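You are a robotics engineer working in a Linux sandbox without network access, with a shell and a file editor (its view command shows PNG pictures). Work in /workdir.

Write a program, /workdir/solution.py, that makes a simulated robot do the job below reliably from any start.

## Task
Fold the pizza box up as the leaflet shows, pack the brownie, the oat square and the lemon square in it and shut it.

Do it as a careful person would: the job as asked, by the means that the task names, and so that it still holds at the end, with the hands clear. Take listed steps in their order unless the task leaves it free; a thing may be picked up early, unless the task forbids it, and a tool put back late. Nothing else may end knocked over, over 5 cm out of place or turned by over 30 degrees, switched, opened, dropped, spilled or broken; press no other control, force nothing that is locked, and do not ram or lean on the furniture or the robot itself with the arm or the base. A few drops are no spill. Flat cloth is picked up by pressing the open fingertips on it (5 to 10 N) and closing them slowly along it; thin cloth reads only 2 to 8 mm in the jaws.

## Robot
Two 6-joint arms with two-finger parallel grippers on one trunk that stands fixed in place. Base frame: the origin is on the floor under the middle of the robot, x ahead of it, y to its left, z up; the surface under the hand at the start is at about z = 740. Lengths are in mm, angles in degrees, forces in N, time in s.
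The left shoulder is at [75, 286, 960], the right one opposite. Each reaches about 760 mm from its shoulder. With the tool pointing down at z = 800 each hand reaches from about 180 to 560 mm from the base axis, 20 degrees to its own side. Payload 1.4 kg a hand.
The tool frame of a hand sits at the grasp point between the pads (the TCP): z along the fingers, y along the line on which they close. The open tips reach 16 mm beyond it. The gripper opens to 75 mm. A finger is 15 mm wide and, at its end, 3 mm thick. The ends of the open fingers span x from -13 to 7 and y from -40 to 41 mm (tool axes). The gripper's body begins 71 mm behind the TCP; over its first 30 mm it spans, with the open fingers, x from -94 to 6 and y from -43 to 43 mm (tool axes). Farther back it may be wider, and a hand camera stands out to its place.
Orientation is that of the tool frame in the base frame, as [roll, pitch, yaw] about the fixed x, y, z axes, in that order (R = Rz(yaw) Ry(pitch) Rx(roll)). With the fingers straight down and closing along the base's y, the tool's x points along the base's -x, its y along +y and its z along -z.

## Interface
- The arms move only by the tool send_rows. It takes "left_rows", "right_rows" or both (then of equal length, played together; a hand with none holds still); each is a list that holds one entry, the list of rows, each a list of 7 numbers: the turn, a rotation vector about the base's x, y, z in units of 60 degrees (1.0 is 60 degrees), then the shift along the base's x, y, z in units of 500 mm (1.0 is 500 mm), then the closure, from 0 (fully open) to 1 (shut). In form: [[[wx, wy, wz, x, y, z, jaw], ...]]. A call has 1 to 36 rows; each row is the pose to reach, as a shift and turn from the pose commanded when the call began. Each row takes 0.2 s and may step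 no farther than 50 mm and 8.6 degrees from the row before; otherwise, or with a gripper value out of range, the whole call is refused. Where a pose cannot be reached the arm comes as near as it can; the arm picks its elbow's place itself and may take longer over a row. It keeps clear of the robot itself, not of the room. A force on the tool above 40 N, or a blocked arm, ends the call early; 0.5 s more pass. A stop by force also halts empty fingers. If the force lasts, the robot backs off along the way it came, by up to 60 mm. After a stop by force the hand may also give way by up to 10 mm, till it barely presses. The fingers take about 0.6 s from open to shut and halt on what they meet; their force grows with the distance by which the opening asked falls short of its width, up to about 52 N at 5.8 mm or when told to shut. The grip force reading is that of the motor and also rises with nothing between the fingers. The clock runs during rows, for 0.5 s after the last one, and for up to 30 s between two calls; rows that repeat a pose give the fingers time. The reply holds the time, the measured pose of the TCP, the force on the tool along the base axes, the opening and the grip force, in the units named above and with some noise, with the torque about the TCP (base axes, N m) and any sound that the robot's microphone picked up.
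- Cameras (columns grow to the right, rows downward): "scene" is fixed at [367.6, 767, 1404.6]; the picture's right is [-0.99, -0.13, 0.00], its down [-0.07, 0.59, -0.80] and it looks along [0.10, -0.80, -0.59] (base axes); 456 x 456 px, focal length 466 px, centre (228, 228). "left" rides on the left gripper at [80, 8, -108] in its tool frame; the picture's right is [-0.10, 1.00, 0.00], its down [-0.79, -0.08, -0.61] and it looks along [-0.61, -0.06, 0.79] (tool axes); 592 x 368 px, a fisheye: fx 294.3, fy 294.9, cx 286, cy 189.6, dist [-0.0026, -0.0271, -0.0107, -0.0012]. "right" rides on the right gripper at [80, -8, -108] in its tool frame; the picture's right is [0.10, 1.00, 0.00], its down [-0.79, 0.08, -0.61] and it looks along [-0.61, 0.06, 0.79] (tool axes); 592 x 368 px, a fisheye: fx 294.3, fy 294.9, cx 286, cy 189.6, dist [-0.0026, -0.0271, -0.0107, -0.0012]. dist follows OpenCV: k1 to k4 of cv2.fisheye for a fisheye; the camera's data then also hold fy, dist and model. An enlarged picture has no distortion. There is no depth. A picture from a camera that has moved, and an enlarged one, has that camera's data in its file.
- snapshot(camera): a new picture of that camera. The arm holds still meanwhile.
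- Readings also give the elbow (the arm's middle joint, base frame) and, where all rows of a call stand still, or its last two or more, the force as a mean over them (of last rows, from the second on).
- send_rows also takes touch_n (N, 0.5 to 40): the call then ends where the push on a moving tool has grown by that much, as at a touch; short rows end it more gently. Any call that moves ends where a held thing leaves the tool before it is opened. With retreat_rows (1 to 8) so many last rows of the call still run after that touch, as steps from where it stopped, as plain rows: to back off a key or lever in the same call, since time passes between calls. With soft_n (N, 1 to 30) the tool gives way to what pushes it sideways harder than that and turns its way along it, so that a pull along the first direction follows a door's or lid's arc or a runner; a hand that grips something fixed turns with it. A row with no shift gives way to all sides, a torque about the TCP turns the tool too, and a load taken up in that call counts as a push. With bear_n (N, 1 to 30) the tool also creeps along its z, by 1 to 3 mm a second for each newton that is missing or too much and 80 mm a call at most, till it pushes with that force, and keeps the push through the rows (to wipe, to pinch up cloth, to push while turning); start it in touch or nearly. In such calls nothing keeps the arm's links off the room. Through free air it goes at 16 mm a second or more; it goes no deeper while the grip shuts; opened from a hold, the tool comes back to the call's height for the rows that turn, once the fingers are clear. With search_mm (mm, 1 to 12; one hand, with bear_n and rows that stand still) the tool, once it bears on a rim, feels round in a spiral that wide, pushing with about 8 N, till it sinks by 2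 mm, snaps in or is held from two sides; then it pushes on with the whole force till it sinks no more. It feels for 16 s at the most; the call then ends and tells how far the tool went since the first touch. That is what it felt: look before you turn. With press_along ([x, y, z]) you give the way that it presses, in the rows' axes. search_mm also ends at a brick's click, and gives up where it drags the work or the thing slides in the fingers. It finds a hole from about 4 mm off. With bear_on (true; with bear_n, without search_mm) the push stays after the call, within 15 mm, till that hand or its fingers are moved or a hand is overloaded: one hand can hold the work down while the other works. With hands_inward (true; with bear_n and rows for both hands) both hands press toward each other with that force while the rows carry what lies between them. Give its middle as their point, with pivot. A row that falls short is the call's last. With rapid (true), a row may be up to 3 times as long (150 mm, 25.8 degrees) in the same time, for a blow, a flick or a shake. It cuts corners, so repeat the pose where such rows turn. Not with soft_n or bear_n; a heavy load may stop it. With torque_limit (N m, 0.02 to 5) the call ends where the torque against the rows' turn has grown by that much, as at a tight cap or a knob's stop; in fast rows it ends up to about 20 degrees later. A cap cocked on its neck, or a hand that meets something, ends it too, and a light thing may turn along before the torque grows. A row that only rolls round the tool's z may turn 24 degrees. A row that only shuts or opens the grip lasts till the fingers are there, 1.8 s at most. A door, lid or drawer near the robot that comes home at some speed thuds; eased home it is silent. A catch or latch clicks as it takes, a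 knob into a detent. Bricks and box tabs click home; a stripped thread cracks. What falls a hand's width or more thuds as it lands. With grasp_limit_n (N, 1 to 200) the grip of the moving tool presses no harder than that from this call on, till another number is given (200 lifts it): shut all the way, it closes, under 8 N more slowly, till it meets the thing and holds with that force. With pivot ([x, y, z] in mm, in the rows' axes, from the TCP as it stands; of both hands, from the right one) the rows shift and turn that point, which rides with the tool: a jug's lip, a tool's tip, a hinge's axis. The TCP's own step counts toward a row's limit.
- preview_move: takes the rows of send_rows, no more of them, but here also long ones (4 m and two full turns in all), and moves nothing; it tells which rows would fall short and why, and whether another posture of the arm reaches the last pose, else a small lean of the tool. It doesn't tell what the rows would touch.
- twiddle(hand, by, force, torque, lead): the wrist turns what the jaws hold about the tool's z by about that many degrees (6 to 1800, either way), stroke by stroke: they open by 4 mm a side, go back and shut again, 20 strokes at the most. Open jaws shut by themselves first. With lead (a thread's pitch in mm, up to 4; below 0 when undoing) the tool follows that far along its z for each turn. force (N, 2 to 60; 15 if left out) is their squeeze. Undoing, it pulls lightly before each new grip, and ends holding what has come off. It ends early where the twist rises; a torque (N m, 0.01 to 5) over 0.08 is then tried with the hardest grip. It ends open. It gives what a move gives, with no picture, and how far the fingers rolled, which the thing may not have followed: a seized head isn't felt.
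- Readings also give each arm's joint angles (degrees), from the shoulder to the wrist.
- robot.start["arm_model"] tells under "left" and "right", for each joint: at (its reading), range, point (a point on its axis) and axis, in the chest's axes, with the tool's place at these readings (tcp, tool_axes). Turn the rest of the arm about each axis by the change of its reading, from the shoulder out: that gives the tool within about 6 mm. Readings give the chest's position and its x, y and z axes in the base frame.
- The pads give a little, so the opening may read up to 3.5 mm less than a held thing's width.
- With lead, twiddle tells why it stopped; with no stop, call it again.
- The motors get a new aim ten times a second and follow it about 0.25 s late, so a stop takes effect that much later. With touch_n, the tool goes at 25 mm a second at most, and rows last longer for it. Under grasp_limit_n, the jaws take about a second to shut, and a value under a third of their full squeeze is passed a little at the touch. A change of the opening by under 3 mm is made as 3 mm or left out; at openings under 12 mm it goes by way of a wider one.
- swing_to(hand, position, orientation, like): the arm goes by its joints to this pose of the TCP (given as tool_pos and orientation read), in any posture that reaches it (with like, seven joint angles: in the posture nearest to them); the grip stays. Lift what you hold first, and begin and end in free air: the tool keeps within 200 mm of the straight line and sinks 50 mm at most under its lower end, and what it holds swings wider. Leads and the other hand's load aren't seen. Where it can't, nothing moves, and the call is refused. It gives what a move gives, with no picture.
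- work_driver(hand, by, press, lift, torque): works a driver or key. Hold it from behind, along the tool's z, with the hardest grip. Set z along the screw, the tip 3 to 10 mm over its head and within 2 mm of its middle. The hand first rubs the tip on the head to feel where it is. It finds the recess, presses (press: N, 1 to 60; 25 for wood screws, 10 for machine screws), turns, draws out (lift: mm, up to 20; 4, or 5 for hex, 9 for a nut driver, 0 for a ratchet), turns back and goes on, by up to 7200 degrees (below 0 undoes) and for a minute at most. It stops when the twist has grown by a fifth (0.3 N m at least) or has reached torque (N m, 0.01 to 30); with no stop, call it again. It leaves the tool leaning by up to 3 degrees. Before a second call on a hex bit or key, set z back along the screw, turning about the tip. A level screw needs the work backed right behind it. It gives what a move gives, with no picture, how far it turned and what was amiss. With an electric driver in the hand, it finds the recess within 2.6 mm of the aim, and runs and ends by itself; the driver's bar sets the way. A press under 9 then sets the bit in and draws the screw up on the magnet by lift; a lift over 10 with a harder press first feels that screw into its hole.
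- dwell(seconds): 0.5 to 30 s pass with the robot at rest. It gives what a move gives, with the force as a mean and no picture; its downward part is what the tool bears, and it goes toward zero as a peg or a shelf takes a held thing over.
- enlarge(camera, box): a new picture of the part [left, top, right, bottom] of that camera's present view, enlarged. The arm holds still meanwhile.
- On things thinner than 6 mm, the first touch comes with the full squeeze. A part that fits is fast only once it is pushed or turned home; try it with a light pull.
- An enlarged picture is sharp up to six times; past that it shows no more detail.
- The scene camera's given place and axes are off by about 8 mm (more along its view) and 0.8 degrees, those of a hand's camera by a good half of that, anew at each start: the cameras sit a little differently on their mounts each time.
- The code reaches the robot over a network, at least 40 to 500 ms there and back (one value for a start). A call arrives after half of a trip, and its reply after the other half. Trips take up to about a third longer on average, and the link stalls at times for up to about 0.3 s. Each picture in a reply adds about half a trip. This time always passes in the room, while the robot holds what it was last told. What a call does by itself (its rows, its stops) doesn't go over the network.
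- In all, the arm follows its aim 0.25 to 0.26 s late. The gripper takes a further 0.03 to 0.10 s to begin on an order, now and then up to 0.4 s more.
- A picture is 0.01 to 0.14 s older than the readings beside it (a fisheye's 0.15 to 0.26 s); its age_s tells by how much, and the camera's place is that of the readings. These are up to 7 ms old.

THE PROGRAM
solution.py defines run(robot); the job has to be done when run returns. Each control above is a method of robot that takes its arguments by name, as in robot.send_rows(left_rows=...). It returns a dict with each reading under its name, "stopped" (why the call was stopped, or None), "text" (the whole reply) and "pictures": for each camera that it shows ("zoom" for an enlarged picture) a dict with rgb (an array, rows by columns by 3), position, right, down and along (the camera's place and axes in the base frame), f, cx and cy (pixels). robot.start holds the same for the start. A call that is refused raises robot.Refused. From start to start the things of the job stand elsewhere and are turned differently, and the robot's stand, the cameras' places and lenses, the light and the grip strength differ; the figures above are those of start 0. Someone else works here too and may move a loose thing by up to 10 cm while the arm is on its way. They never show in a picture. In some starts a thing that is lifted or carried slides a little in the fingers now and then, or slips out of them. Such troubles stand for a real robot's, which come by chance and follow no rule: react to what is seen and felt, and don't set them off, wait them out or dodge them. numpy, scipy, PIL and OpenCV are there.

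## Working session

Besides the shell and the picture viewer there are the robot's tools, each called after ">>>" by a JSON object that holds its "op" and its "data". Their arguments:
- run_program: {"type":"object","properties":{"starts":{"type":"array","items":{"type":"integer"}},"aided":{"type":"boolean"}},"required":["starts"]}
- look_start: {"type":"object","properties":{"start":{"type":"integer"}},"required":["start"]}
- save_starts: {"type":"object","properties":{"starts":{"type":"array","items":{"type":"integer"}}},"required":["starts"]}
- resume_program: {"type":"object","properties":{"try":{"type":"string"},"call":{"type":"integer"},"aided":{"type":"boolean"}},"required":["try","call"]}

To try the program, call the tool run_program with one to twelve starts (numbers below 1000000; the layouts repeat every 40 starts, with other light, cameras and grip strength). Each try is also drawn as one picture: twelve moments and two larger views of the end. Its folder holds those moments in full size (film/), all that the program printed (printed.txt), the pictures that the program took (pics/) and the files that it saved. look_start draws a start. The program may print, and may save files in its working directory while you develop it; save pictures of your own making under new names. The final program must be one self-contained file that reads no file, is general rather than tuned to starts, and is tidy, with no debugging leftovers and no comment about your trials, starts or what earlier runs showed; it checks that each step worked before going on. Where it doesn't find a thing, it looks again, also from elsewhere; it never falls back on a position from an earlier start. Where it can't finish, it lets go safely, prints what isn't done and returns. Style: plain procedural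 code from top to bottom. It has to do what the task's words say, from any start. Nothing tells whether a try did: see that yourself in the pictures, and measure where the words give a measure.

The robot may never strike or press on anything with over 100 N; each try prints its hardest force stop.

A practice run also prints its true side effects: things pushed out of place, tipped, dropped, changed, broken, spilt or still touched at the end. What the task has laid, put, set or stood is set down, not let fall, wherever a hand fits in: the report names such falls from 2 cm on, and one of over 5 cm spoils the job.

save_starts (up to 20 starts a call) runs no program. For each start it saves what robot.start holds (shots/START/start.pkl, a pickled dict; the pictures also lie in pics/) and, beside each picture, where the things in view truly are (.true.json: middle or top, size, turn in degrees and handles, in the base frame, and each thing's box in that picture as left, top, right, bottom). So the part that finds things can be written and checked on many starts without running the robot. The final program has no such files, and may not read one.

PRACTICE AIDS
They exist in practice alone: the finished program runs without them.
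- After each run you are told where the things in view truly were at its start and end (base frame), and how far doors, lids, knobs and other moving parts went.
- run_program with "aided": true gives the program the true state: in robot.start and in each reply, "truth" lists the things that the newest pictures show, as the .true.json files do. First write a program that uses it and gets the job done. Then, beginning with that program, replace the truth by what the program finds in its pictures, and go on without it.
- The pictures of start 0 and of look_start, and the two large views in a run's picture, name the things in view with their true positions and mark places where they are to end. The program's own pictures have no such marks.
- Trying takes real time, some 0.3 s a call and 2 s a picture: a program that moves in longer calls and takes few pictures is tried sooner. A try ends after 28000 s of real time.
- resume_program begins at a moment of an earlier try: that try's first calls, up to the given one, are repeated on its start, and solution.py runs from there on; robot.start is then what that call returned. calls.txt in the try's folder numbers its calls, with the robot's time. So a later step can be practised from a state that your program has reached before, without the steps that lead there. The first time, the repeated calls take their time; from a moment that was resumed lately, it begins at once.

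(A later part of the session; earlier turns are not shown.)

```bash
cd /workdir; cat src/e_fold.py
```

```text
# ---------------------------------------------------------------- shifting the box and holding it down

def on_table(points):
    """How far behind the table's front edge these points of the box are."""
    return from_box(points)[..., 0].min() - S['edge']


def slide(places, low):
    """Poses in the box frame of a hand that slides the box through these places."""
    return [pose(to_box(c + R @ low['p']), S['place'][1].T @ R @ low['R'], low['w'], F=low['F']) for c, R in places]


def raised_sides():
    return [s for s, name in SIDE.items() if S['angles'][name + ' side'] > 50]


def drag_grips():
    """Ways to take hold of the box, each with its drawback: by a side wall, or by pressing on it while it is flat."""
    grips = []
    for s, y, tilt, spin in product(raised_sides(), (0, -30, 30), (0, 15, -15, 30, -30), (90, 270)):
        angle = S['angles'][SIDE[s] + ' side']
        grips.append((abs(tilt) / 5 + abs(y) / 15, pose([s * (76.5 + 27 * cosd(angle)), y, 1.5 + 27 * sind(angle)],
                      turn(Y_AXIS, s * (90 - angle)) @ leaning(tilt, 0, spin), 0, F=-2 * UP)))
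    return grips or [(abs(pitch) / 5 + abs(y - 70) / 15, pose([0, y, 3], turn(UP, spin) @ turn(Y_AXIS, pitch) @ DOWN, 66, F=-12 * UP))
                     for y, pitch, spin in product((20, 70, 170), (0, 20, -20), range(0, 360, 30))]


def drag(target):
    """Slide the box to a place, or part of the way there."""
    here = spot_of(S['place'])
    for part in (1, 0.5, 0.25):
        stops, plans = [placed(*(here + (target - here) * t)) for t in np.linspace(0, part, 4)], []
        for hand, (drawback, grip) in product(HANDS, drag_grips()):
            way = slide(stops, grip)
            above = [shifted(k, -55 * k['R'][:, 2], F=0 * UP, w=max(k['w'], 30)) for k in (way[0], way[-1])]
            score = min(merit(hand, way + above)[0], on_table([k['p'] for k in way]) - 0.4 * grip['w'], 30)
            if score > 0:
                score = min(score, merit(hand, [above[0], way[0]], [SIDE[s] + ' side' for s in raised_sides()])[0])
            plans.append((score - drawback, hand, way, above))
        score, hand, way, above = best_of(plans)
        if score > 5:
            break
    if score < -5:
        raise Setback('the box cannot be dragged')
    first, last, wide = way[0], way[-1], above[0]['w']
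    pull = np.zeros(3) if raised_sides() else 5 * (last['p'] - first['p']) / max(norm(last['p'] - first['p']), 8)
    park(OTHER[hand])
    approach(hand, above[0])
    work(hand, [shifted(first, -10 * first['R'][:, 2], F=0 * UP, w=wide), dict(first, F=0 * UP, w=wide), dict(first, n=5)],
         grasp_limit_n=200)
    if raised_sides() and not 1 < opening(hand) < 7:
        raise Setback('the side wall is not in the jaws')
    work(hand, [dict(k, F=k['F'] + pull) for k in way], step=10, swing=2)
    work(hand, [dict(last, n=2), dict(last, F=0 * UP, w=wide, n=4), above[1]])
    S['place'] = stops[-1]


def free_places(ideal):
    """Where the box is, and where it can be slid without touching anything, nearest to the ideal place first."""
    here, P = spot_of(S['place']), card_points(S['angles'])[::4]
    turns = np.arange(-24, 25, 12) + ideal[2] if raised_sides() else here[2:]
    spots = np.array(list(product(np.arange(-60, 91, 15) + ideal[0], np.arange(-120, 121, 15) + ideal[1], turns)))
    spots = np.vstack([here, spots[np.abs(spots - here).max(1) > 8]])
    gaps = []
    for t in np.linspace(0, 1, 6):
        at = here + t * (spots - here)
        Q = P[:, :2] @ inverse(turn(UP, at[:, 2]))[:, :2, :2] + at[:, None, :2]
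        gaps.append(np.min([Q[..., 0] - 136] + [on_map(distances, Q) + 99 * (TABLE + P[:, 2] > top + 8)
                                                for distances, top in S['things']], (0, 2)))
    free = (np.min(gaps, 0) >= min(gaps[0][0] - 2, 8)) & (gaps[-1] >= 14)
    free[0] = gaps[0][0] > 2 or not free.any()
    cost = norm((spots - ideal) * [1, 0.5, 2.2]) * (np.arange(len(spots)) > 0) - (np.arange(len(spots)) == 0)
    return spots[free][cost[free].argsort()]


def arrange(ideal, planner, *arguments):
    """Plan a step, after sliding the box to a place that suits it, if need be."""
    for enough in (13, 8, 6, 4, 2, None):
        place, plans = S['place'], []
        for spot in free_places(np.array(ideal, float))[:60] if enough else [spot_of(place)]:
            S['place'] = placed(*spot)
            here = norm(spot - spot_of(place)) < 1
            plan = planner(*arguments)
            plans.append((plan[0] + 4 * here, here, spot, plan))
            if plan[0] > (enough or 0 if here else 17 - len(plans) / 5):
                break
        S['place'] = place
        _, here, spot, plan = best_of(plans)
        if plan[0] < (enough or 0) - 5 and len(plans) > 1:
            here, spot = False, plans[1][2]
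        if here and plan[0] > -3:
            return plan[1:]
        if here:
            break
        attempt(drag, spot)
        look()
    raise Unfinished('the arms do not reach the box')


def holds(hand, spots, press, turns=LEANS):
    """Ways to press on the box with shut fingers at one of the spots: score, spot, turn and balls."""
    turns, spots = np.tile(turns, (len(spots), 1, 1)), np.repeat(spots, len(turns), 0)
    c, R = from_box(spots), S['place'][1] @ turns
    Q, margin = backward(hand, c - R @ TIP, R)
    spots, turns, c, Q, margin = (v[(margin > 6) & (c[:, 0] > S['edge'] + 15)] for v in (spots, turns, c, Q, margin))
    B, aimed = balls(hand, Q, 0), aimed_balls(hand, Q, 0, overshoot(hand, Q, c, -press * UP))
    score = np.min([(margin - 3) * 3, room(B) * 2, off_body(hand, aimed) * 2], 0)
    for lift in (0, 25, 50):
        score[score > 10] = np.minimum(score[score > 10], 3 * off_card(B[score > 10] + lift * UP))
    return [v[score > 10] for v in (score, spots, turns, B, aimed)]


def best_hold(options, other):
    """The hold that keeps best clear of the other arm."""
    score, spots, turns, B, aimed = options
    if other is None or not len(score):
        return -99, None
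    gap = np.minimum(apart(B, other), apart(aimed, other)) - 15
    total = np.minimum(np.minimum(score, gap), 36) + 0.02 * (np.minimum(score, 60) + np.minimum(gap, 60))
    return total.max(), pose(spots[total.argmax()], turns[total.argmax()], 0)


def hold_down(hand, hold, press):
    park(OTHER[hand])
    approach(hand, shifted(hold, 65 * UP))
    work(hand, [shifted(hold, 10 * UP), hold, dict(hold, F=-press * UP)], grasp_limit_n=20)


def range_of(name, low, high):
    return [{name: angle} for angle in range(low, high + 1, 2)]


# ---------------------------------------------------------------- sides, wings and the lid's flap

# Each of them: the middle of its crease, its length, the least angle at which it is to rest and the fold that gives it.
FLAPS = {'left side': ((-76.5, 0), 45.4, 77, 162), 'right side': ((76.5, 0), 45.4, 77, 162),
         'left lid wing': ((-72, 212), 37.8, 46, 108), 'right lid wing': ((72, 212), 37.8, 46, 108),
         'lid flap': ((0, 280.4), 38.1, 89, 173)}


def flap_grip(name, side, pitch, shift):
    """How a hand stands astride a flap: `side` tells which finger is the inner one."""
    inward = -np.array([*PANELS[name][2], 0.0])
    R = np.array([np.cross(inward * side, -UP), inward * side, -UP]).T @ turn(Y_AXIS, pitch)
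    return dict(crease=np.array([*FLAPS[name][0], 1.5]) + shift * np.cross(UP, inward), inward=inward,
                length=FLAPS[name][1], side=side, R=R, heel=-4 * np.sign(pitch))


def astride(g, a, z, tilt, span, w, press=0, along=0, finger=1, n=0):
    """The inner fingertip (finger -1: the outer) a inside the crease and z over it; a tilt lifts the outer one."""
    return pose(g['crease'] + a * g['inward'] + z * UP, turn(np.cross(UP, g['inward']), tilt) @ g['R'], w,
                (g['heel'], finger * g['side'] * (span / 2 + 1), 14), along * g['inward'] - press * UP, n)


def ratchet(hand, g, start, level):
    """With one finger on the crease, take the flap's edge on the other and tilt it up, a little more each time."""
    L = g['length']
    wide = L + 13
    approach(hand, astride(g, 7, 60, 6, wide, wide))
    work(hand, [astride(g, 7, 12, level, wide, wide), astride(g, 7, 1.5, level, wide, wide, n=2),
                astride(g, 7, 1.5, level, wide, wide, 17, 2)], grasp_limit_n=20)
    work(hand, [astride(g, 1, 1.5, level, L, L, 17, 1, n=4)], wait=1)
    for tilt in (30, 45, 48)[int(start > 12) + int(start > 20):]:
        work(hand, [astride(g, 2, 1.5, level, L, 0, 17, 2)], wait=5, grasp_limit_n=10)
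        span = opening(hand)
        work(hand, [astride(g, 3, 1.5, tilt, span, 0, 17)], swing=5)
        slipped = opening(hand) < max(span - 9, 0.6 * L)
        work(hand, [astride(g, 3, 1.5, tilt, wide, wide, 17, n=3)])
        if slipped or tilt == 48:
            break
        work(hand, [astride(g, 3, 1.5, level, wide, wide, 17)])
    work(hand, [astride(g, 3, 1.5, tilt - 10, wide, wide, 5), astride(g, 15, 10, 10, wide, wide),
                astride(g, 25, 20, 2, 75, 75, n=3), astride(g, 25, 60, 2, 75, 75)])


def stroke_way(g, start, end, top=42, press=17):
    """Fold a raised flap over with the outer finger while the inner one holds the box down; and the way back."""
    L = g['length']
    a = min(68 - L * cosd(start), L + 11)

    def point(angle, r):
        return np.array([-r * cosd(angle) - 1.5 * sind(angle), r * sind(angle) - 1.5 * cosd(angle)])

    def polar(v):
        return norm(v), np.degrees(np.arctan2(v[1], -v[0]))

    last = min(end, 90 + top)
    (d0, e0), (d1, e1) = polar(point(start, L) - [a, 1.5]), polar(point(last, L) - [a, 1.5])
    first_depth, last_depth = d0 * sind(e0 - 2), max(8, d1 * sind(e1 - top))
    way = [astride(g, a, 55, 2, 75, 75), astride(g, a, 10, 2, 75, 75), astride(g, a, 1.5, 2, 75, 75, n=2),
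           astride(g, a, 1.5, 2, 75, 75, press)]
    for t in np.linspace(0, 1, int((last - start) / 6) + 1):
        d, e = polar(point(start + t * (last - start), L) - [a, 1.5])
        depth = first_depth + t * (last_depth - first_depth)
        w, tilt = np.sqrt(d * d - depth * depth) - 1, min(top, e - np.degrees(np.arcsin(depth / d)))
        way.append(astride(g, a, 1.5, tilt, w, w, press, 3))
    for i, angle in enumerate(np.linspace(last, end, int((end - last) / 4) + 1)[1:]):
        tip = point(angle, L - last_depth)
        d, e = polar(tip - [a, 3])
        w, tilt = d - 2, min(top, e)
        way.append(astride(g, *tip, tilt, w, w, min(22, press + (angle - last) / 1.5), 7 * (180 - angle) / 45, -1, 1 if i else 3))
    back = [astride(g, a, 1.5, b, v, v, 12, n=1) for b, v in np.linspace([tilt, w], [top, 75], 7)]
    return way, ([astride(g, a, 1.5, tilt, w, w, 12)] + back[1:]
                 + [astride(g, a, 1.5, top, 75, 75), astride(g, a, 45, top - 10, 75, 75)])


def stroke(hand, g, start, end):
    way, back = stroke_way(g, start, end)
    approach(hand, way[0])
    work(hand, way[1:], wait=1, grasp_limit_n=40)
    work(hand, back)


def plan_flap(name):
    plans, L = [], FLAPS[name][1]
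    for side, pitch, shift in product((1, -1), (0, 12, -12, 24, -24), (0, -15, 15)):
        g = flap_grip(name, side, pitch, shift)
        way = [astride(g, 7, 60, 6, L + 13, L + 13), astride(g, 7, 1.5, -5, L + 13, L + 13, 17), astride(g, 3, 1.5, 48, L, L, 17)]
        way += [astride(g, 35, 1.5, 2, 75, 75, 17), astride(g, L + 11, 1.5, 42, 30, 30, 20), astride(g, L + 11, 45, 32, 75, 75)]
        for hand in HANDS:
            score = min(merit(hand, way, descendants([name]))[0], on_table([k['p'] for k in way]) - 15, 24)
            plans.append((score - abs(pitch) / 4 - abs(shift) / 5, hand, g))
    return best_of(plans)


def fold_flap(name, ideal):
    """Fold a flap beyond its angle, in stages, until it springs back to that angle."""
    (least, end), levels = FLAPS[name][2:], [-3.2, -4, -2.5]
    for _ in range(14):
        hand, g = arrange(ideal, plan_flap, name)
        start = S['angles'][name]
        park(OTHER[hand])
        if start < 30:
            attempt(ratchet, hand, g, start, levels[0])
            levels = levels[1:] + levels[:1]
        elif start < 66 and end > 140:
            attempt(stroke, hand, g, start, 115 if start < 50 else 140)
        elif attempt(stroke, hand, g, start, end):
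            end = min(end + 4, 177)
        look([range_of(name, -4, 110)], slant=25 * (start < 30))
        if S['angles'][name] > least:
            return
    raise Unfinished('the %s does not stay folded' % name)


# ---------------------------------------------------------------- the ears

def ear_name(sx, sy):
    return SIDE[sx] + (' front ear' if sy < 0 else ' back ear')


def ear_way(sx, sy, pitch, end, r=43, z=22):
    """Sweep an ear round with the inner finger and pinch it against its side wall; and the way back."""
    R, depth, start = leaning(pitch, 0, 90), 43 - z, S['angles'][ear_name(sx, sy)]
    edge = 7 + depth * np.tan(np.radians(max(pitch, 0))) if sy > 0 else 6 + (depth - 2) * np.tan(np.radians(41 - pitch))
    lean = cosd(S['angles'][SIDE[sx] + ' side'])
    wall = 76.5 + 30 * lean

    def at(e, up=0):
        inner = wall - r * sind(e) + 1.5 * cosd(e) + 5 * np.clip(3 * cosd(e), 0, 1)
        w = max(wall + 1.5 + np.interp(e, [125, 150], [7, 0]) - inner, 13)
        push = np.interp(e, [start, start + 20, 125, 150], [0, 2, 3, 0]) * np.array([-sx * cosd(e), -sy * sind(e), 0])
        rise = (2 + r * lean) * max(sind(e), 0)
        return pose([sx * (inner + w / 2), sy * (78.25 + r * cosd(e) + 1.5 * sind(e) + edge), z + rise + up], R, w, F=push)

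    sweep = [at(start - 14, 45), at(start - 14)] + [at(e) for e in np.arange(end, start - 14, -8)[::-1]]
    return sweep, [dict(k, F=np.zeros(3)) for k in [at(e) for e in (150, 135, 120, 105, 90, 72)] + [at(72, 45)]]


def plan_ear(sx, sy):
    spots = [(x, y, 3) for x in (-45, 0, 45) for y in (-112, -45, 0, 45, 112) if np.hypot(x - 60 * sx, y - 78 * sy) > 90]
    plans = [(-99,)]
    for hand in HANDS:
        own = [(*merit(hand, ear_way(sx, sy, pitch, 166)[0][::2]), pitch) for pitch in (0, 12, 24)]
        if best_of(own)[0] > best_of(plans)[0]:
            options = holds(OTHER[hand], spots, 15)
            for score, B, pitch in own:
                clear, hold = best_hold(options, B)
                plans.append((min(min(score, 36) - (pitch / 10 if sy > 0 else (24 - pitch) / 4), clear), hand, pitch, hold))
    return best_of(plans)


def sweep_ear(sx, sy, end, hand, pitch, hold):
    hold_down(OTHER[hand], hold, 15)
    sweep, back = ear_way(sx, sy, pitch, end)
    approach(hand, sweep[0])
    work(hand, sweep[1:-5], grasp_limit_n=200)
    work(hand, sweep[-5:], wait=1)
    work(hand, back)
    park(hand)
    lift_off(OTHER[hand])


def fold_ear(sx, sy, ideal):
    name = ear_name(sx, sy)
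    for end in (166, 168, 170, 172, 172):
        attempt(sweep_ear, sx, sy, end, *arrange(ideal, plan_ear, sx, sy))
        look([range_of(name, -20, 110), range_of(SIDE[sx] + ' side', 60, 94), range_of(name, -20, 110)])
        if S['angles'][name] > 82:
            return
    raise Unfinished('the %s does not stay folded' % name)


# ---------------------------------------------------------------- the front wall

FRONT = [{'front wall': a, 'wall top': 0.42 * b, 'inner wall': 0.58 * b}
         for a in range(0, 77, 4) for b in range(0, 131, 10) if b < 3 * a + 5]
FRONT.append({name: LATCHED[name] for name in FRONT[0]})


def tip_way(sx, lean, cam, angle=45):
    """Clamp a side wall, tip the tray onto its front strip, so that the table bends that, and set it down."""
    R = leaning(-lean, 0, 90 * cam)
    grip, hinge = np.array([78 * sx, -15, 14]), np.array([0, -81.6, 0])

    def at(a, press):
        return pose(hinge + turn(X_AXIS, a) @ (grip - hinge), turn(X_AXIS, a) @ R, 0, F=-press * UP)

    up = [at(a, 4) for a in np.linspace(0, angle, 7)[1:]]
    return ([pose(grip + 65 * UP, R, 45), pose(grip, R, 45), pose(grip, R, 0, n=5)], up,
            up[-2::-1] + [at(0, 0), pose(grip, R, 35, n=3), pose(grip + 65 * UP, R, 35)])


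def plan_tip():
    plans = []
    for hand, sx, lean, cam in product(HANDS, SIDE, (5, 15, 25), (1, -1)):
        ways = tip_way(sx, lean, cam)
        score = min(merit(hand, ways[0] + ways[1])[0], on_table([0, -115, 0]), 30)
        plans.append((score - abs(lean - 15) / 5 - 4 * (cam < 0), hand, ways))
    return best_of(plans)


def tip_tray(hand, ways):
    park(OTHER[hand])
    approach(hand, ways[0][0])
    work(hand, ways[0][1:], grasp_limit_n=200)
    if not 1 < opening(hand) < 6:
        raise Setback('the side wall is not in the jaws')
    work(hand, ways[1], swing=4)
    work(hand, ways[2], swing=4)


def strip_point(front, top, r):
    """(y, z) on the outer face of the inner wall, r from its crease, with the front wall and the top folded so far."""
    def along(a):
        return np.array([-cosd(a), sind(a)])

    return [-81.6, 1.5] + 47 * along(front) + 6.7 * along(front + top / 2) + r * along(front + top) + 1.5 * along(front + top - 90)


def roll_way(pitch, x):
    """For the right hand: raise the front strip, push it up and over the ears, and fold the inner wall down."""
    R, front = leaning(0, pitch), S['angles']['front wall']
    top = S['angles']['wall top'] + S['angles']['inner wall']

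    def at(y, z, w, finger, F=(0, 0), n=0):
        return pose([x, y, z], R, w, (4, -finger * w / 2, 14), (0, *F), n)

    def against(a, b):
        return strip_point(a, b, 46) - [0, 14] if a + b < 90 else strip_point(a, b, 32)

    rise = []
    if front < 32:
        y, z = against(front, top)
        rise = [at(y - 12, z + 55, 70, -1), at(y - 12, max(z, 4), 70, -1), at(y, max(z, 4), 70, -1, (2.5, 0))]
        for a in np.linspace(front, 86, 9)[1:]:
            rise.append(at(*against(a, top + 0.35 * (a - front)), np.interp(a, [25, 60], [70, 45]), -1,
                           (np.interp(a, [20, 90], [3, 3.5]), np.interp(a, [20, 70], [1.5, 0]))))
        rise += [at(*against(65, 18), 45, -1), at(*against(42, 6), 45, -1), at(*against(42, 6) + [0, 55], 45, -1)]
        front, top = 42, 6
    if top < 50:
        over = [at(*against(front, top) + [-14, 55], 4, 1, n=4), at(*against(front, top) + [-14, 0], 4, 1)]
        over += [at(*against(front + t * (90 - front), top + t * max(34 - top, 0)) - [5, 0], w, 1, (f, 0))
                 for t, w, f in ((0.27, 8, 1), (0.54, 24, 2), (0.79, 40, 3), (1, 56, 4))]
        over += [at(*strip_point(90, b, 32) - [4 * cosd(b), 0], 62, 1, np.array([cosd(b) + 0.1, -sind(b)]) * (2.5 + b / 18))
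                 for b in (48, 60, 72, 84, 96)]
    else:
        y, z = strip_point(front, 0, -12)
        over = [at(y - 14, z + 75, 75, -1), at(y - 14, z + 30, 75, -1)]
        over += [at(*strip_point(a, top, 32) + [-4, 2], 62, 1, (2, -2)) for a in (70, 80, 90)]
    down = [at(*strip_point(90, b, 32), w, 1, (-g, -f), 2) for b, w, g, f in
            ((110, 62, 2, 8), (124, 56, 3, 8), (136, 42, 2, 8), (148, 30, 0, 7), (160, 21, 0, 5), (172, 14, 0, 4), (180, 8, 0, 3))]
    return rise, over, down


def plan_roll():
    plans = [(-99,)]
    for s, hand in SIDE.items():
        own = []
        for pitch, x in product((10, 22, 35), (10, 35)):
            ways = [sided(s, way) for way in roll_way(pitch, x)]
            own.append((*merit(hand, sum(ways, [])), ways, (35 - pitch) / 10 + (35 - x) / 20))
        if best_of(own)[0] > best_of(plans)[0]:
            floor = holds(OTHER[hand], [(x * s, y, 3) for x in (-35, -20, 0, 20) for y in (10, 30, 50)], 20)
            wall = holds(OTHER[hand], [(-48 * s, -75.5, 66)], 30, LEANS[(abs(LEANS[:, 0, 1]) > 0.8) & (LEANS[:, 2, 2] < -0.85)])
            for score, B, ways, oddity in own:
                if score > 0:
                    (clear, hold), (free, seat) = best_hold(floor, B[-18::2]), best_hold(wall, B[-1:])
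                    plans.append((min(score, clear, free + 4, 30) - oddity, hand, ways, hold, seat))
    return best_of(plans)


def roll_over(hand, ways, hold, seat):
    """Roll the inner wall over the ears, pinch the double wall and press it down till its tabs click home."""
    holder, (rise, over, down) = OTHER[hand], ways
    hold_down(holder, hold, 20)
    approach(hand, (rise + over)[0])
    work(hand, (rise + over)[1:], grasp_limit_n=200)
    work(hand, down)
    work(hand, [dict(down[-1], w=0, n=6)], grasp_limit_n=8)
    lift_off(holder)
    if not 7 < opening(hand) < 14:
        raise Setback('the inner wall is not down')
    travel(holder, on_box([shifted(seat, 30 * UP)])[0])
    seat = shifted(seat, -14 * UP)
    work(holder, [seat] + [dict(seat, F=-press * UP, n=3) for press in (8, 16, 24, 30)], wait=2)
    lift_off(holder, 50)
    park(holder)
    lift_off(hand, w=35)


def fold_front(ideal):
    for _ in range(7):
        if S['angles']['front wall'] < 9:
            attempt(tip_tray, *arrange(ideal, plan_tip))
        else:
            attempt(roll_over, *arrange(ideal, plan_roll))
        look([FRONT], slant=25)
        if S['angles']['inner wall'] == LATCHED['inner wall']:
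            return
    raise Unfinished('the front wall does not lock')
```

```bash
cd /workdir; cat src/f_pack.py src/g_run.py
```

```text
# ---------------------------------------------------------------- the back wall and the lid

LID = [{'back wall': a, 'lid': b} for a in range(0, 91, 6) for b in range(0, 93, 4) if b < 2 * a + 5]
WINGS = {s: name + ' lid wing' for s, name in SIDE.items()}


def along(a):
    return np.array([0, cosd(a), sind(a)])


def lid_point(back, lid, r):
    return np.array([0, 81.6, 1.5]) + 47.3 * along(back) + r * along(back + lid)


def lid_angle():
    return S['angles']['back wall'] + S['angles']['lid']


def peg(back, lid, x, push=0, gap=0):
    """For the right hand: its shut fingers reach in from the side and lie against the lid's outer face."""
    inward = along(back + lid + 90)
    slope, yaw = np.interp(back + lid, [40, 80, 163], [10, 0, 50]), np.interp(back + lid, [50, 95], [15, 0])
    R = turn(UP, -yaw) @ leaning(0, 90 - slope, 90)
    edge = (72 - x) * (R[:, 2] @ inward / R[0, 2] + 0.3 * abs(R[:, 1] @ inward)) + 7 * abs(R[:, 0] @ inward)
    return pose(lid_point(back, lid, 112) + x * X_AXIS - (max(4, edge) + 1.5 + gap) * inward, R, 0, F=push * inward)


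def peg_sweep(back, lid, end, x):
    totals = np.linspace(back + lid, end, 9)
    backs = np.minimum(back + 0.9 * (totals - totals[0]), 90)
    return [peg(a, total - a, x, min((total - totals[0]) / 30, 2)) for a, total in zip(backs, totals)]


def clamp(tip, pitch, w=0, up=0, press=0, n=0):
    """For the left hand: the front wall is in its jaws, and the box is tipped up about its front edge."""
    hinge = np.array([0, -83, 0])
    return pose(hinge + turn(X_AXIS, tip) @ ([-14, -78.2, 32] - hinge) + up * UP, leaning(tip, -pitch), w, F=-press * UP, n=n)


def plan_raise():
    plans, sweep = [], peg_sweep(23, 18, 118, 45)
    for (s, hand), pitch in product(SIDE.items(), (27, 18)):
        pegs = sided(s, [shifted(sweep[0], 58 * X_AXIS)] + sweep)
        clamps = sided(s, [clamp(0, pitch, 30, 70), clamp(0, pitch, 30), clamp(0, pitch, n=5), clamp(22, pitch, press=2),
                           clamp(0, pitch, press=5), clamp(0, pitch, 30, n=3)])
        (score, B), (holding, H) = merit(hand, pegs), merit(OTHER[hand], clamps)
        score = min(score, holding, on_table([0, -90, 0]), 30)
        if score > 0:
            score = min(score, apart(B, H[2:4]).min() - 15)
        plans.append((score - (27 - pitch) / 3, hand, pegs, clamps))
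    return best_of(plans)


def sweep_lid(hand, pegs, clamps):
    """Tip the box so that a hand gets under the lid, and swing the lid past the upright and back."""
    holder = OTHER[hand]
    park(hand)
    approach(holder, clamps[0])
    work(holder, clamps[1:3], grasp_limit_n=200)
    if not 6 < opening(holder) < 13:
        raise Setback('the front wall is not in the jaws')
    work(holder, clamps[3:4], swing=4)
    travel(hand, on_box(pegs)[0])
    work(hand, pegs[1:2])
    work(holder, clamps[4:5], swing=4)
    for i in range(2, len(pegs), 2):
        work(hand, pegs[i:i + 2])
        if norm(pushing(hand)) > 8:
            break
    work(hand, [dict(k, F=0 * UP) for k in pegs[i::-1]])
    work(holder, [clamps[5], clamps[0]])
    S['angles'].update({'back wall': 44, 'lid': 6})


def raise_lid(ideal):
    for _ in range(4):
        attempt(sweep_lid, *arrange(ideal, plan_raise))
        look([LID], slant=25)
        if lid_angle() > 38:
            return
    raise Unfinished('the lid does not stay up')


def on_wing(s, R, back, lid, wing, gap=0):
    """Shut fingertips on the outer face of a wing, with the force that holds it at this angle."""
    inward, rest = along(back + lid + 90), S['angles'][WINGS[s]]
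    down, out = s * X_AXIS * cosd(wing) + inward * sind(wing), s * X_AXIS * sind(wing) - inward * cosd(wing)
    depth, push = 25, 0.3 * (wing - max(rest, 0.6 * (wing - 16.5)))
    gap += 2.5 + abs(out @ R[:, :2]) @ [6.5, 3]
    return pose(lid_point(back, lid, 100) + 72 * s * X_AXIS + depth * down + gap * out, R, 0, F=-s * max(push, 0) * X_AXIS)


def wing_way(s, first, last):
    """Come to a wing, squeeze it in, swing the lid down by it and leave."""
    back, lid, rest = (S['angles'][name] for name in ('back wall', 'lid', WINGS[s]))
    R, *turns = [turn(UP, -s * yaw) @ leaning(0, s * lean, 90) for lean, yaw in np.linspace(first, last, 13)]
    coming = [shifted(on_wing(s, R, back, lid, rest, 14), [28 * s, -10, 14]), on_wing(s, R, back, lid, rest, 14)]
    squeezing = [on_wing(s, R, back, lid, wing) for wing in np.linspace(rest, 102, 5)]
    totals, path = np.linspace(back + lid, 158, 13)[1:], ([46, 66, 88, 112, 132, 146, 158], [40, 52, 60, 72, 82, 86, 87])
    backs = np.interp(totals, *path) + (back - np.interp(back + lid, *path)) * np.linspace(0.8, 0, 12) ** 2
    swinging = [on_wing(s, R, a, total - a, 102) for R, a, total in zip(turns, backs, totals)]
    last = dict(swinging[-1], F=np.zeros(3))
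    return coming, squeezing, swinging, [shifted(last, [8 * s, 0, 2]), shifted(last, [30 * s, 0, 45])]


def plan_wings():
    options = {hand: [] for hand in HANDS}
    for (s, hand), (lean, end), yaw in product(SIDE.items(), ((55, 50), (55, 38), (45, 30), (65, 48)), (0, 12, 24, 36)):
        ways = wing_way(s, (lean, yaw), (end, 0))
        score, B = merit(hand, sum(ways, [])[::2])
        outward = ways[0][1]['p'] - ways[1][0]['p']
        score = min(score, -100 * outward @ ways[0][1]['R'][:, 2] / norm(outward) - 8, 30)
        options[hand].append((score - abs(lean + end - 105) / 8 - yaw / 5, B, ways))
    (a, A, left), (b, B, right) = best_of(options['left']), best_of(options['right'])
    gap = min(apart(A[i], B[i]).min() for i in (3, 6, 9)) - 10 if min(a, b) > 0 else 0
    return min(a, b, gap, on_table([0, -48, 0])), {'left': left, 'right': right}


def swing_lid(ways):
    """Both hands squeeze the wings in and take the lid down by them, till they rub inside the side walls."""
    for hand in HANDS:
        park(hand)
    for hand in HANDS:
        approach(hand, ways[hand][0][0])
    move_hands({hand: on_box(ways[hand][0][1:]) for hand in HANDS}, grasp_limit_n=20)
    aims = {hand: ways[hand][1] + ways[hand][1][-1:] * 2 + ways[hand][2] + ways[hand][2][-1:] for hand in HANDS}
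    trim, more, done = {hand: np.zeros(3) for hand in HANDS}, 0, []
    for i in range(len(aims['left'])):
        done.append({hand: on_box([shifted(aims[hand][i], trim[hand], F=aims[hand][i]['F'] - s * more * X_AXIS, n=4)])
                     for s, hand in SIDE.items()})
        move_hands(done[-1], wait=1)
        miss = {hand: aims[hand][i]['p'] - to_box(fingertips(hand)) for hand in HANDS}
        if max(abs(m[2]) for m in miss.values()) > 14:
            break
        for hand in HANDS:
            trim[hand] = np.clip(trim[hand] + 0.6 * np.r_[(miss['left'][0] + miss['right'][0]) / 2, miss[hand][1:]], -18, 18)
        more = np.clip(more + 0.2 * (miss['left'][0] - miss['right'][0]) * (i > 0), -6, 6)
    else:
        S['angles'].update({'back wall': 87, 'lid': 71})
        done = []
    for step in done[-2::-1]:
        move_hands(step)
    for hand, way in ways.items():
        leaving = way[0][::-1] if done else [shifted(k, trim[hand]) for k in way[3]]
        aims[hand] = on_box([dict(k, n=8) for k in leaving])
    move_hands(aims)


def press_way(R, pull):
    """Press the lid home, pulling it back a little till its flap is behind the front wall."""
    first, half, low = (pose(lid_point(a, b, 130) + 3 * UP, R, 0) for a, b in ((86, min(lid_angle() - 86, 82)), (85, 85), (88, 92)))
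    return [shifted(first, 45 * UP), shifted(first, 10 * UP), first, dict(first, F=np.array([0, pull / 2, -3])),
            dict(half, F=np.array([0, pull, -7]), n=8), dict(low, F=-9 * UP, n=5), dict(low, F=np.array([0, -2, -15]), n=4),
            dict(low, n=5), shifted(low, 70 * UP)]


def press_lid(pull):
    ways = [press_way(R, pull) for R in LEANS[(LEANS[:, 2, 2] < -0.85) & (LEANS[:, 1, 2] > -0.3)][::5]]
    score, hand, way = best_of([(min(merit(hand, way[::2])[0], 30) - 30 * (1 + way[0]['R'][2, 2]), hand, way)
                                for hand, way in product(HANDS, ways)])
    if score < -5:
        raise Unfinished('the arms do not reach the lid')
    park(OTHER[hand])
    approach(hand, way[0])
    work(hand, way[1:5], wait=2)
    work(hand, way[5:7], wait=3)
    work(hand, way[7:])
    S['angles'].update({'back wall': 88, 'lid': 92})


def shut_lid(ideal):
    pull = 2.5
    for _ in range(8):
        if lid_angle() > 148:
            attempt(press_lid, pull)
            pull += 1.5
        else:
            attempt(swing_lid, *arrange(ideal, plan_wings))
        look([[dict(k, **{wing: 91 if sum(k.values()) > 140 else 58 for wing in WINGS.values()}) for k in LID]], slant=40)
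        if lid_angle() > 175:
            return
    raise Unfinished('the lid does not stay shut')


# ---------------------------------------------------------------- the cakes

CAKE = 42.0
CAKE_SPOTS = [(0, -26), (-36, 32), (36, 32)]


def views_on(hand, target, radius, count):
    """Pictures of a spot from different sides."""
    points = target + radius * turn(UP, np.arange(0, 360, 15)) @ X_AXIS
    Q, slants, seen = viewpoints(hand, target, 190 + 0.7 * radius, points)
    p, R = forward(hand, Q)
    eyes, score, views = p + R @ S['cameras'][hand][1][0], seen.mean(1) - 0.02 * abs(slants - 22), []
    for _ in range(min(count, len(Q))):
        best = (score - 0.1 * abs(Q - S[hand]['aim']).max(1)).argmax()
        attempt(lambda: views.append(go_and_see(hand, Q[best])))
        score -= np.exp(-norm(eyes - eyes[best]) / 90)
    return views


def find_cakes():
    attempt(park, 'left')
    views = views_on('right', np.array([430, min(S['place'][0][1] - 300, -160), TABLE + 31]), 200, 4)
    return cakes_in(views)


def cake_spots():
    """Free spots on the box's floor, the best first."""
    spots = np.array(CAKE_SPOTS + list(product(range(-42, 43, 14), range(-26, 39, 8))), float)
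    for other in S['packed']:
        spots = spots[(abs(spots - other) > [50, 57]).any(1)]
    return spots


def plan_cake(middle, yaw):
    plans, local = [(-99,)], to_box(middle - 15.5 * UP)
    for spot, (s, hand), pitch, quarter in product(cake_spots()[:1], SIDE.items(), (15, 25, 35, 45), range(4)):
        spin = yaw - yaw_of(S['place'][1]) + 90 * quarter
        held, level = turn(UP, spin) @ leaning(0, s * pitch, 90 + 90 * s), leaning(0, s * pitch, 90 + 90 * s)
        halfway = turn(UP, ((spin + 180) % 360 - 180) / 2) @ level
        gate = np.array([np.clip(local[0], -135, 135), spot[1], 62])
        taking = [pose(local + 50 * UP, held, 75), pose(local + 8 * UP, held, 75), pose(local, held, 75)]
        carrying = [pose([*local[:2], 50], held, 0), pose([*(local + gate)[:2] / 2, 52], halfway, 0), pose(gate, level, 0),
                    pose([*spot, 62], level, 0), pose([*spot, 14], level, 0), pose([*spot, 5.5], level, 0, n=2)]
        leaving = [pose([*spot, 5.5], level, 55, n=3), pose([*spot, 75], level, 55)]
        way = [shifted(k, 32 * UP) for k in taking] + [shifted(k, 8 * UP, w=CAKE) for k in carrying]
        Q, margin = backward(hand, *tool_poses(on_box(taking + carrying)))
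        score = min(4 * margin.min(), merit(hand, way, ())[0], 30) - 99 * (abs(np.diff(Q[:, 5])).max() > 2)
        plans.append((score - abs(pitch - 22) / 5 - 2 * abs(Q[0, 5] - Q[-1, 5]), hand, taking, carrying, leaving))
    return best_of(plans)


def holding_cake(hand):
    if not CAKE - 6 < opening(hand) < CAKE + 5:
        raise Setback('no cake is in the jaws')


def carry_cake(hand, taking, carrying, leaving):
    park(OTHER[hand])
    travel(hand, on_box(taking)[0], wait=1)
    if not cake_at(snapshot(hand), from_box(taking[-1]['p']) + 15.5 * UP):
        raise Setback('the cake has moved')
    work(hand, taking[1:])
    work(hand, [dict(taking[-1], w=0, n=2)], grasp_limit_n=4, wait=3)
    holding_cake(hand)
    work(hand, carrying[:-2])
    holding_cake(hand)
    work(hand, carrying[-2:])
    holding_cake(hand)
    work(hand, leaving)
    S['packed'].append(carrying[-1]['p'][:2])


def pack_cakes(ideal):
    S['packed'], cakes = [], []
    for _ in range(10):
        if not cakes:
            cakes = find_cakes()
            look()
        if cakes and not attempt(carry_cake, *arrange(ideal, plan_cake, *cakes.pop(0))):
            cakes = []
        if len(S['packed']) == 3:
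            views_on('right', from_box([0, 0, 22]), 60, 2)
            look()
            return
    raise Unfinished('only %d of the cakes are in the box' % len(S['packed']))


# ---------------------------------------------------------------- the job

def station(x, nearest, farthest=1000, sideways=(60, 150)):
    """A good place for the box: about x ahead of the robot, and within these distances of the table's edge."""
    return np.clip(x, S['edge'] + nearest, S['edge'] + farthest), np.clip(S['place'][0][1], *sideways), -90


def fold_sides():
    for name in SIDE.values():
        fold_flap(name + ' side', station(400, 140, 235))


def fold_ears():
    for sy, sx in product(SIDE, SIDE):
        fold_ear(sx, sy, station(400, 140, 235))


def fold_front_wall():
    fold_front(station(400, 140, sideways=(100, 150)))


def fold_lid_flaps():
    for name in ('lid flap', 'right lid wing', 'left lid wing'):
        fold_flap(name, station(255, -20, sideways=(130, 250)))


STEPS = [('finding the box', survey), ('folding the sides up', fold_sides), ('folding the ears in', fold_ears),
         ('locking the front wall', fold_front_wall), ("creasing the lid's wings and flap", fold_lid_flaps),
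         ('raising the back wall and the lid', lambda: raise_lid(station(365, 100))),
         ('packing the cakes', lambda: pack_cakes(station(365, 100))),
         ('shutting the lid', lambda: shut_lid(station(315, 65, sideways=(0, 60))))]


def run(robot):
    S.update(robot=robot, reply=robot.start, errors={hand: ERRORS for hand in HANDS}, things=[], clicks=0,
             angles={name: 0 for name in PANELS}, place=placed(360, 130, -90))
    for hand in HANDS:
        take_over(hand, 75)
    for n, (_, step) in enumerate(STEPS):
        try:
            step()
        except Unfinished as reason:
            print('Stopped because %s. Not done: %s.' % (reason, ', '.join(name for name, _ in STEPS[n:])))
            break
    recover()
    for hand in HANDS:
        attempt(park, hand)
```

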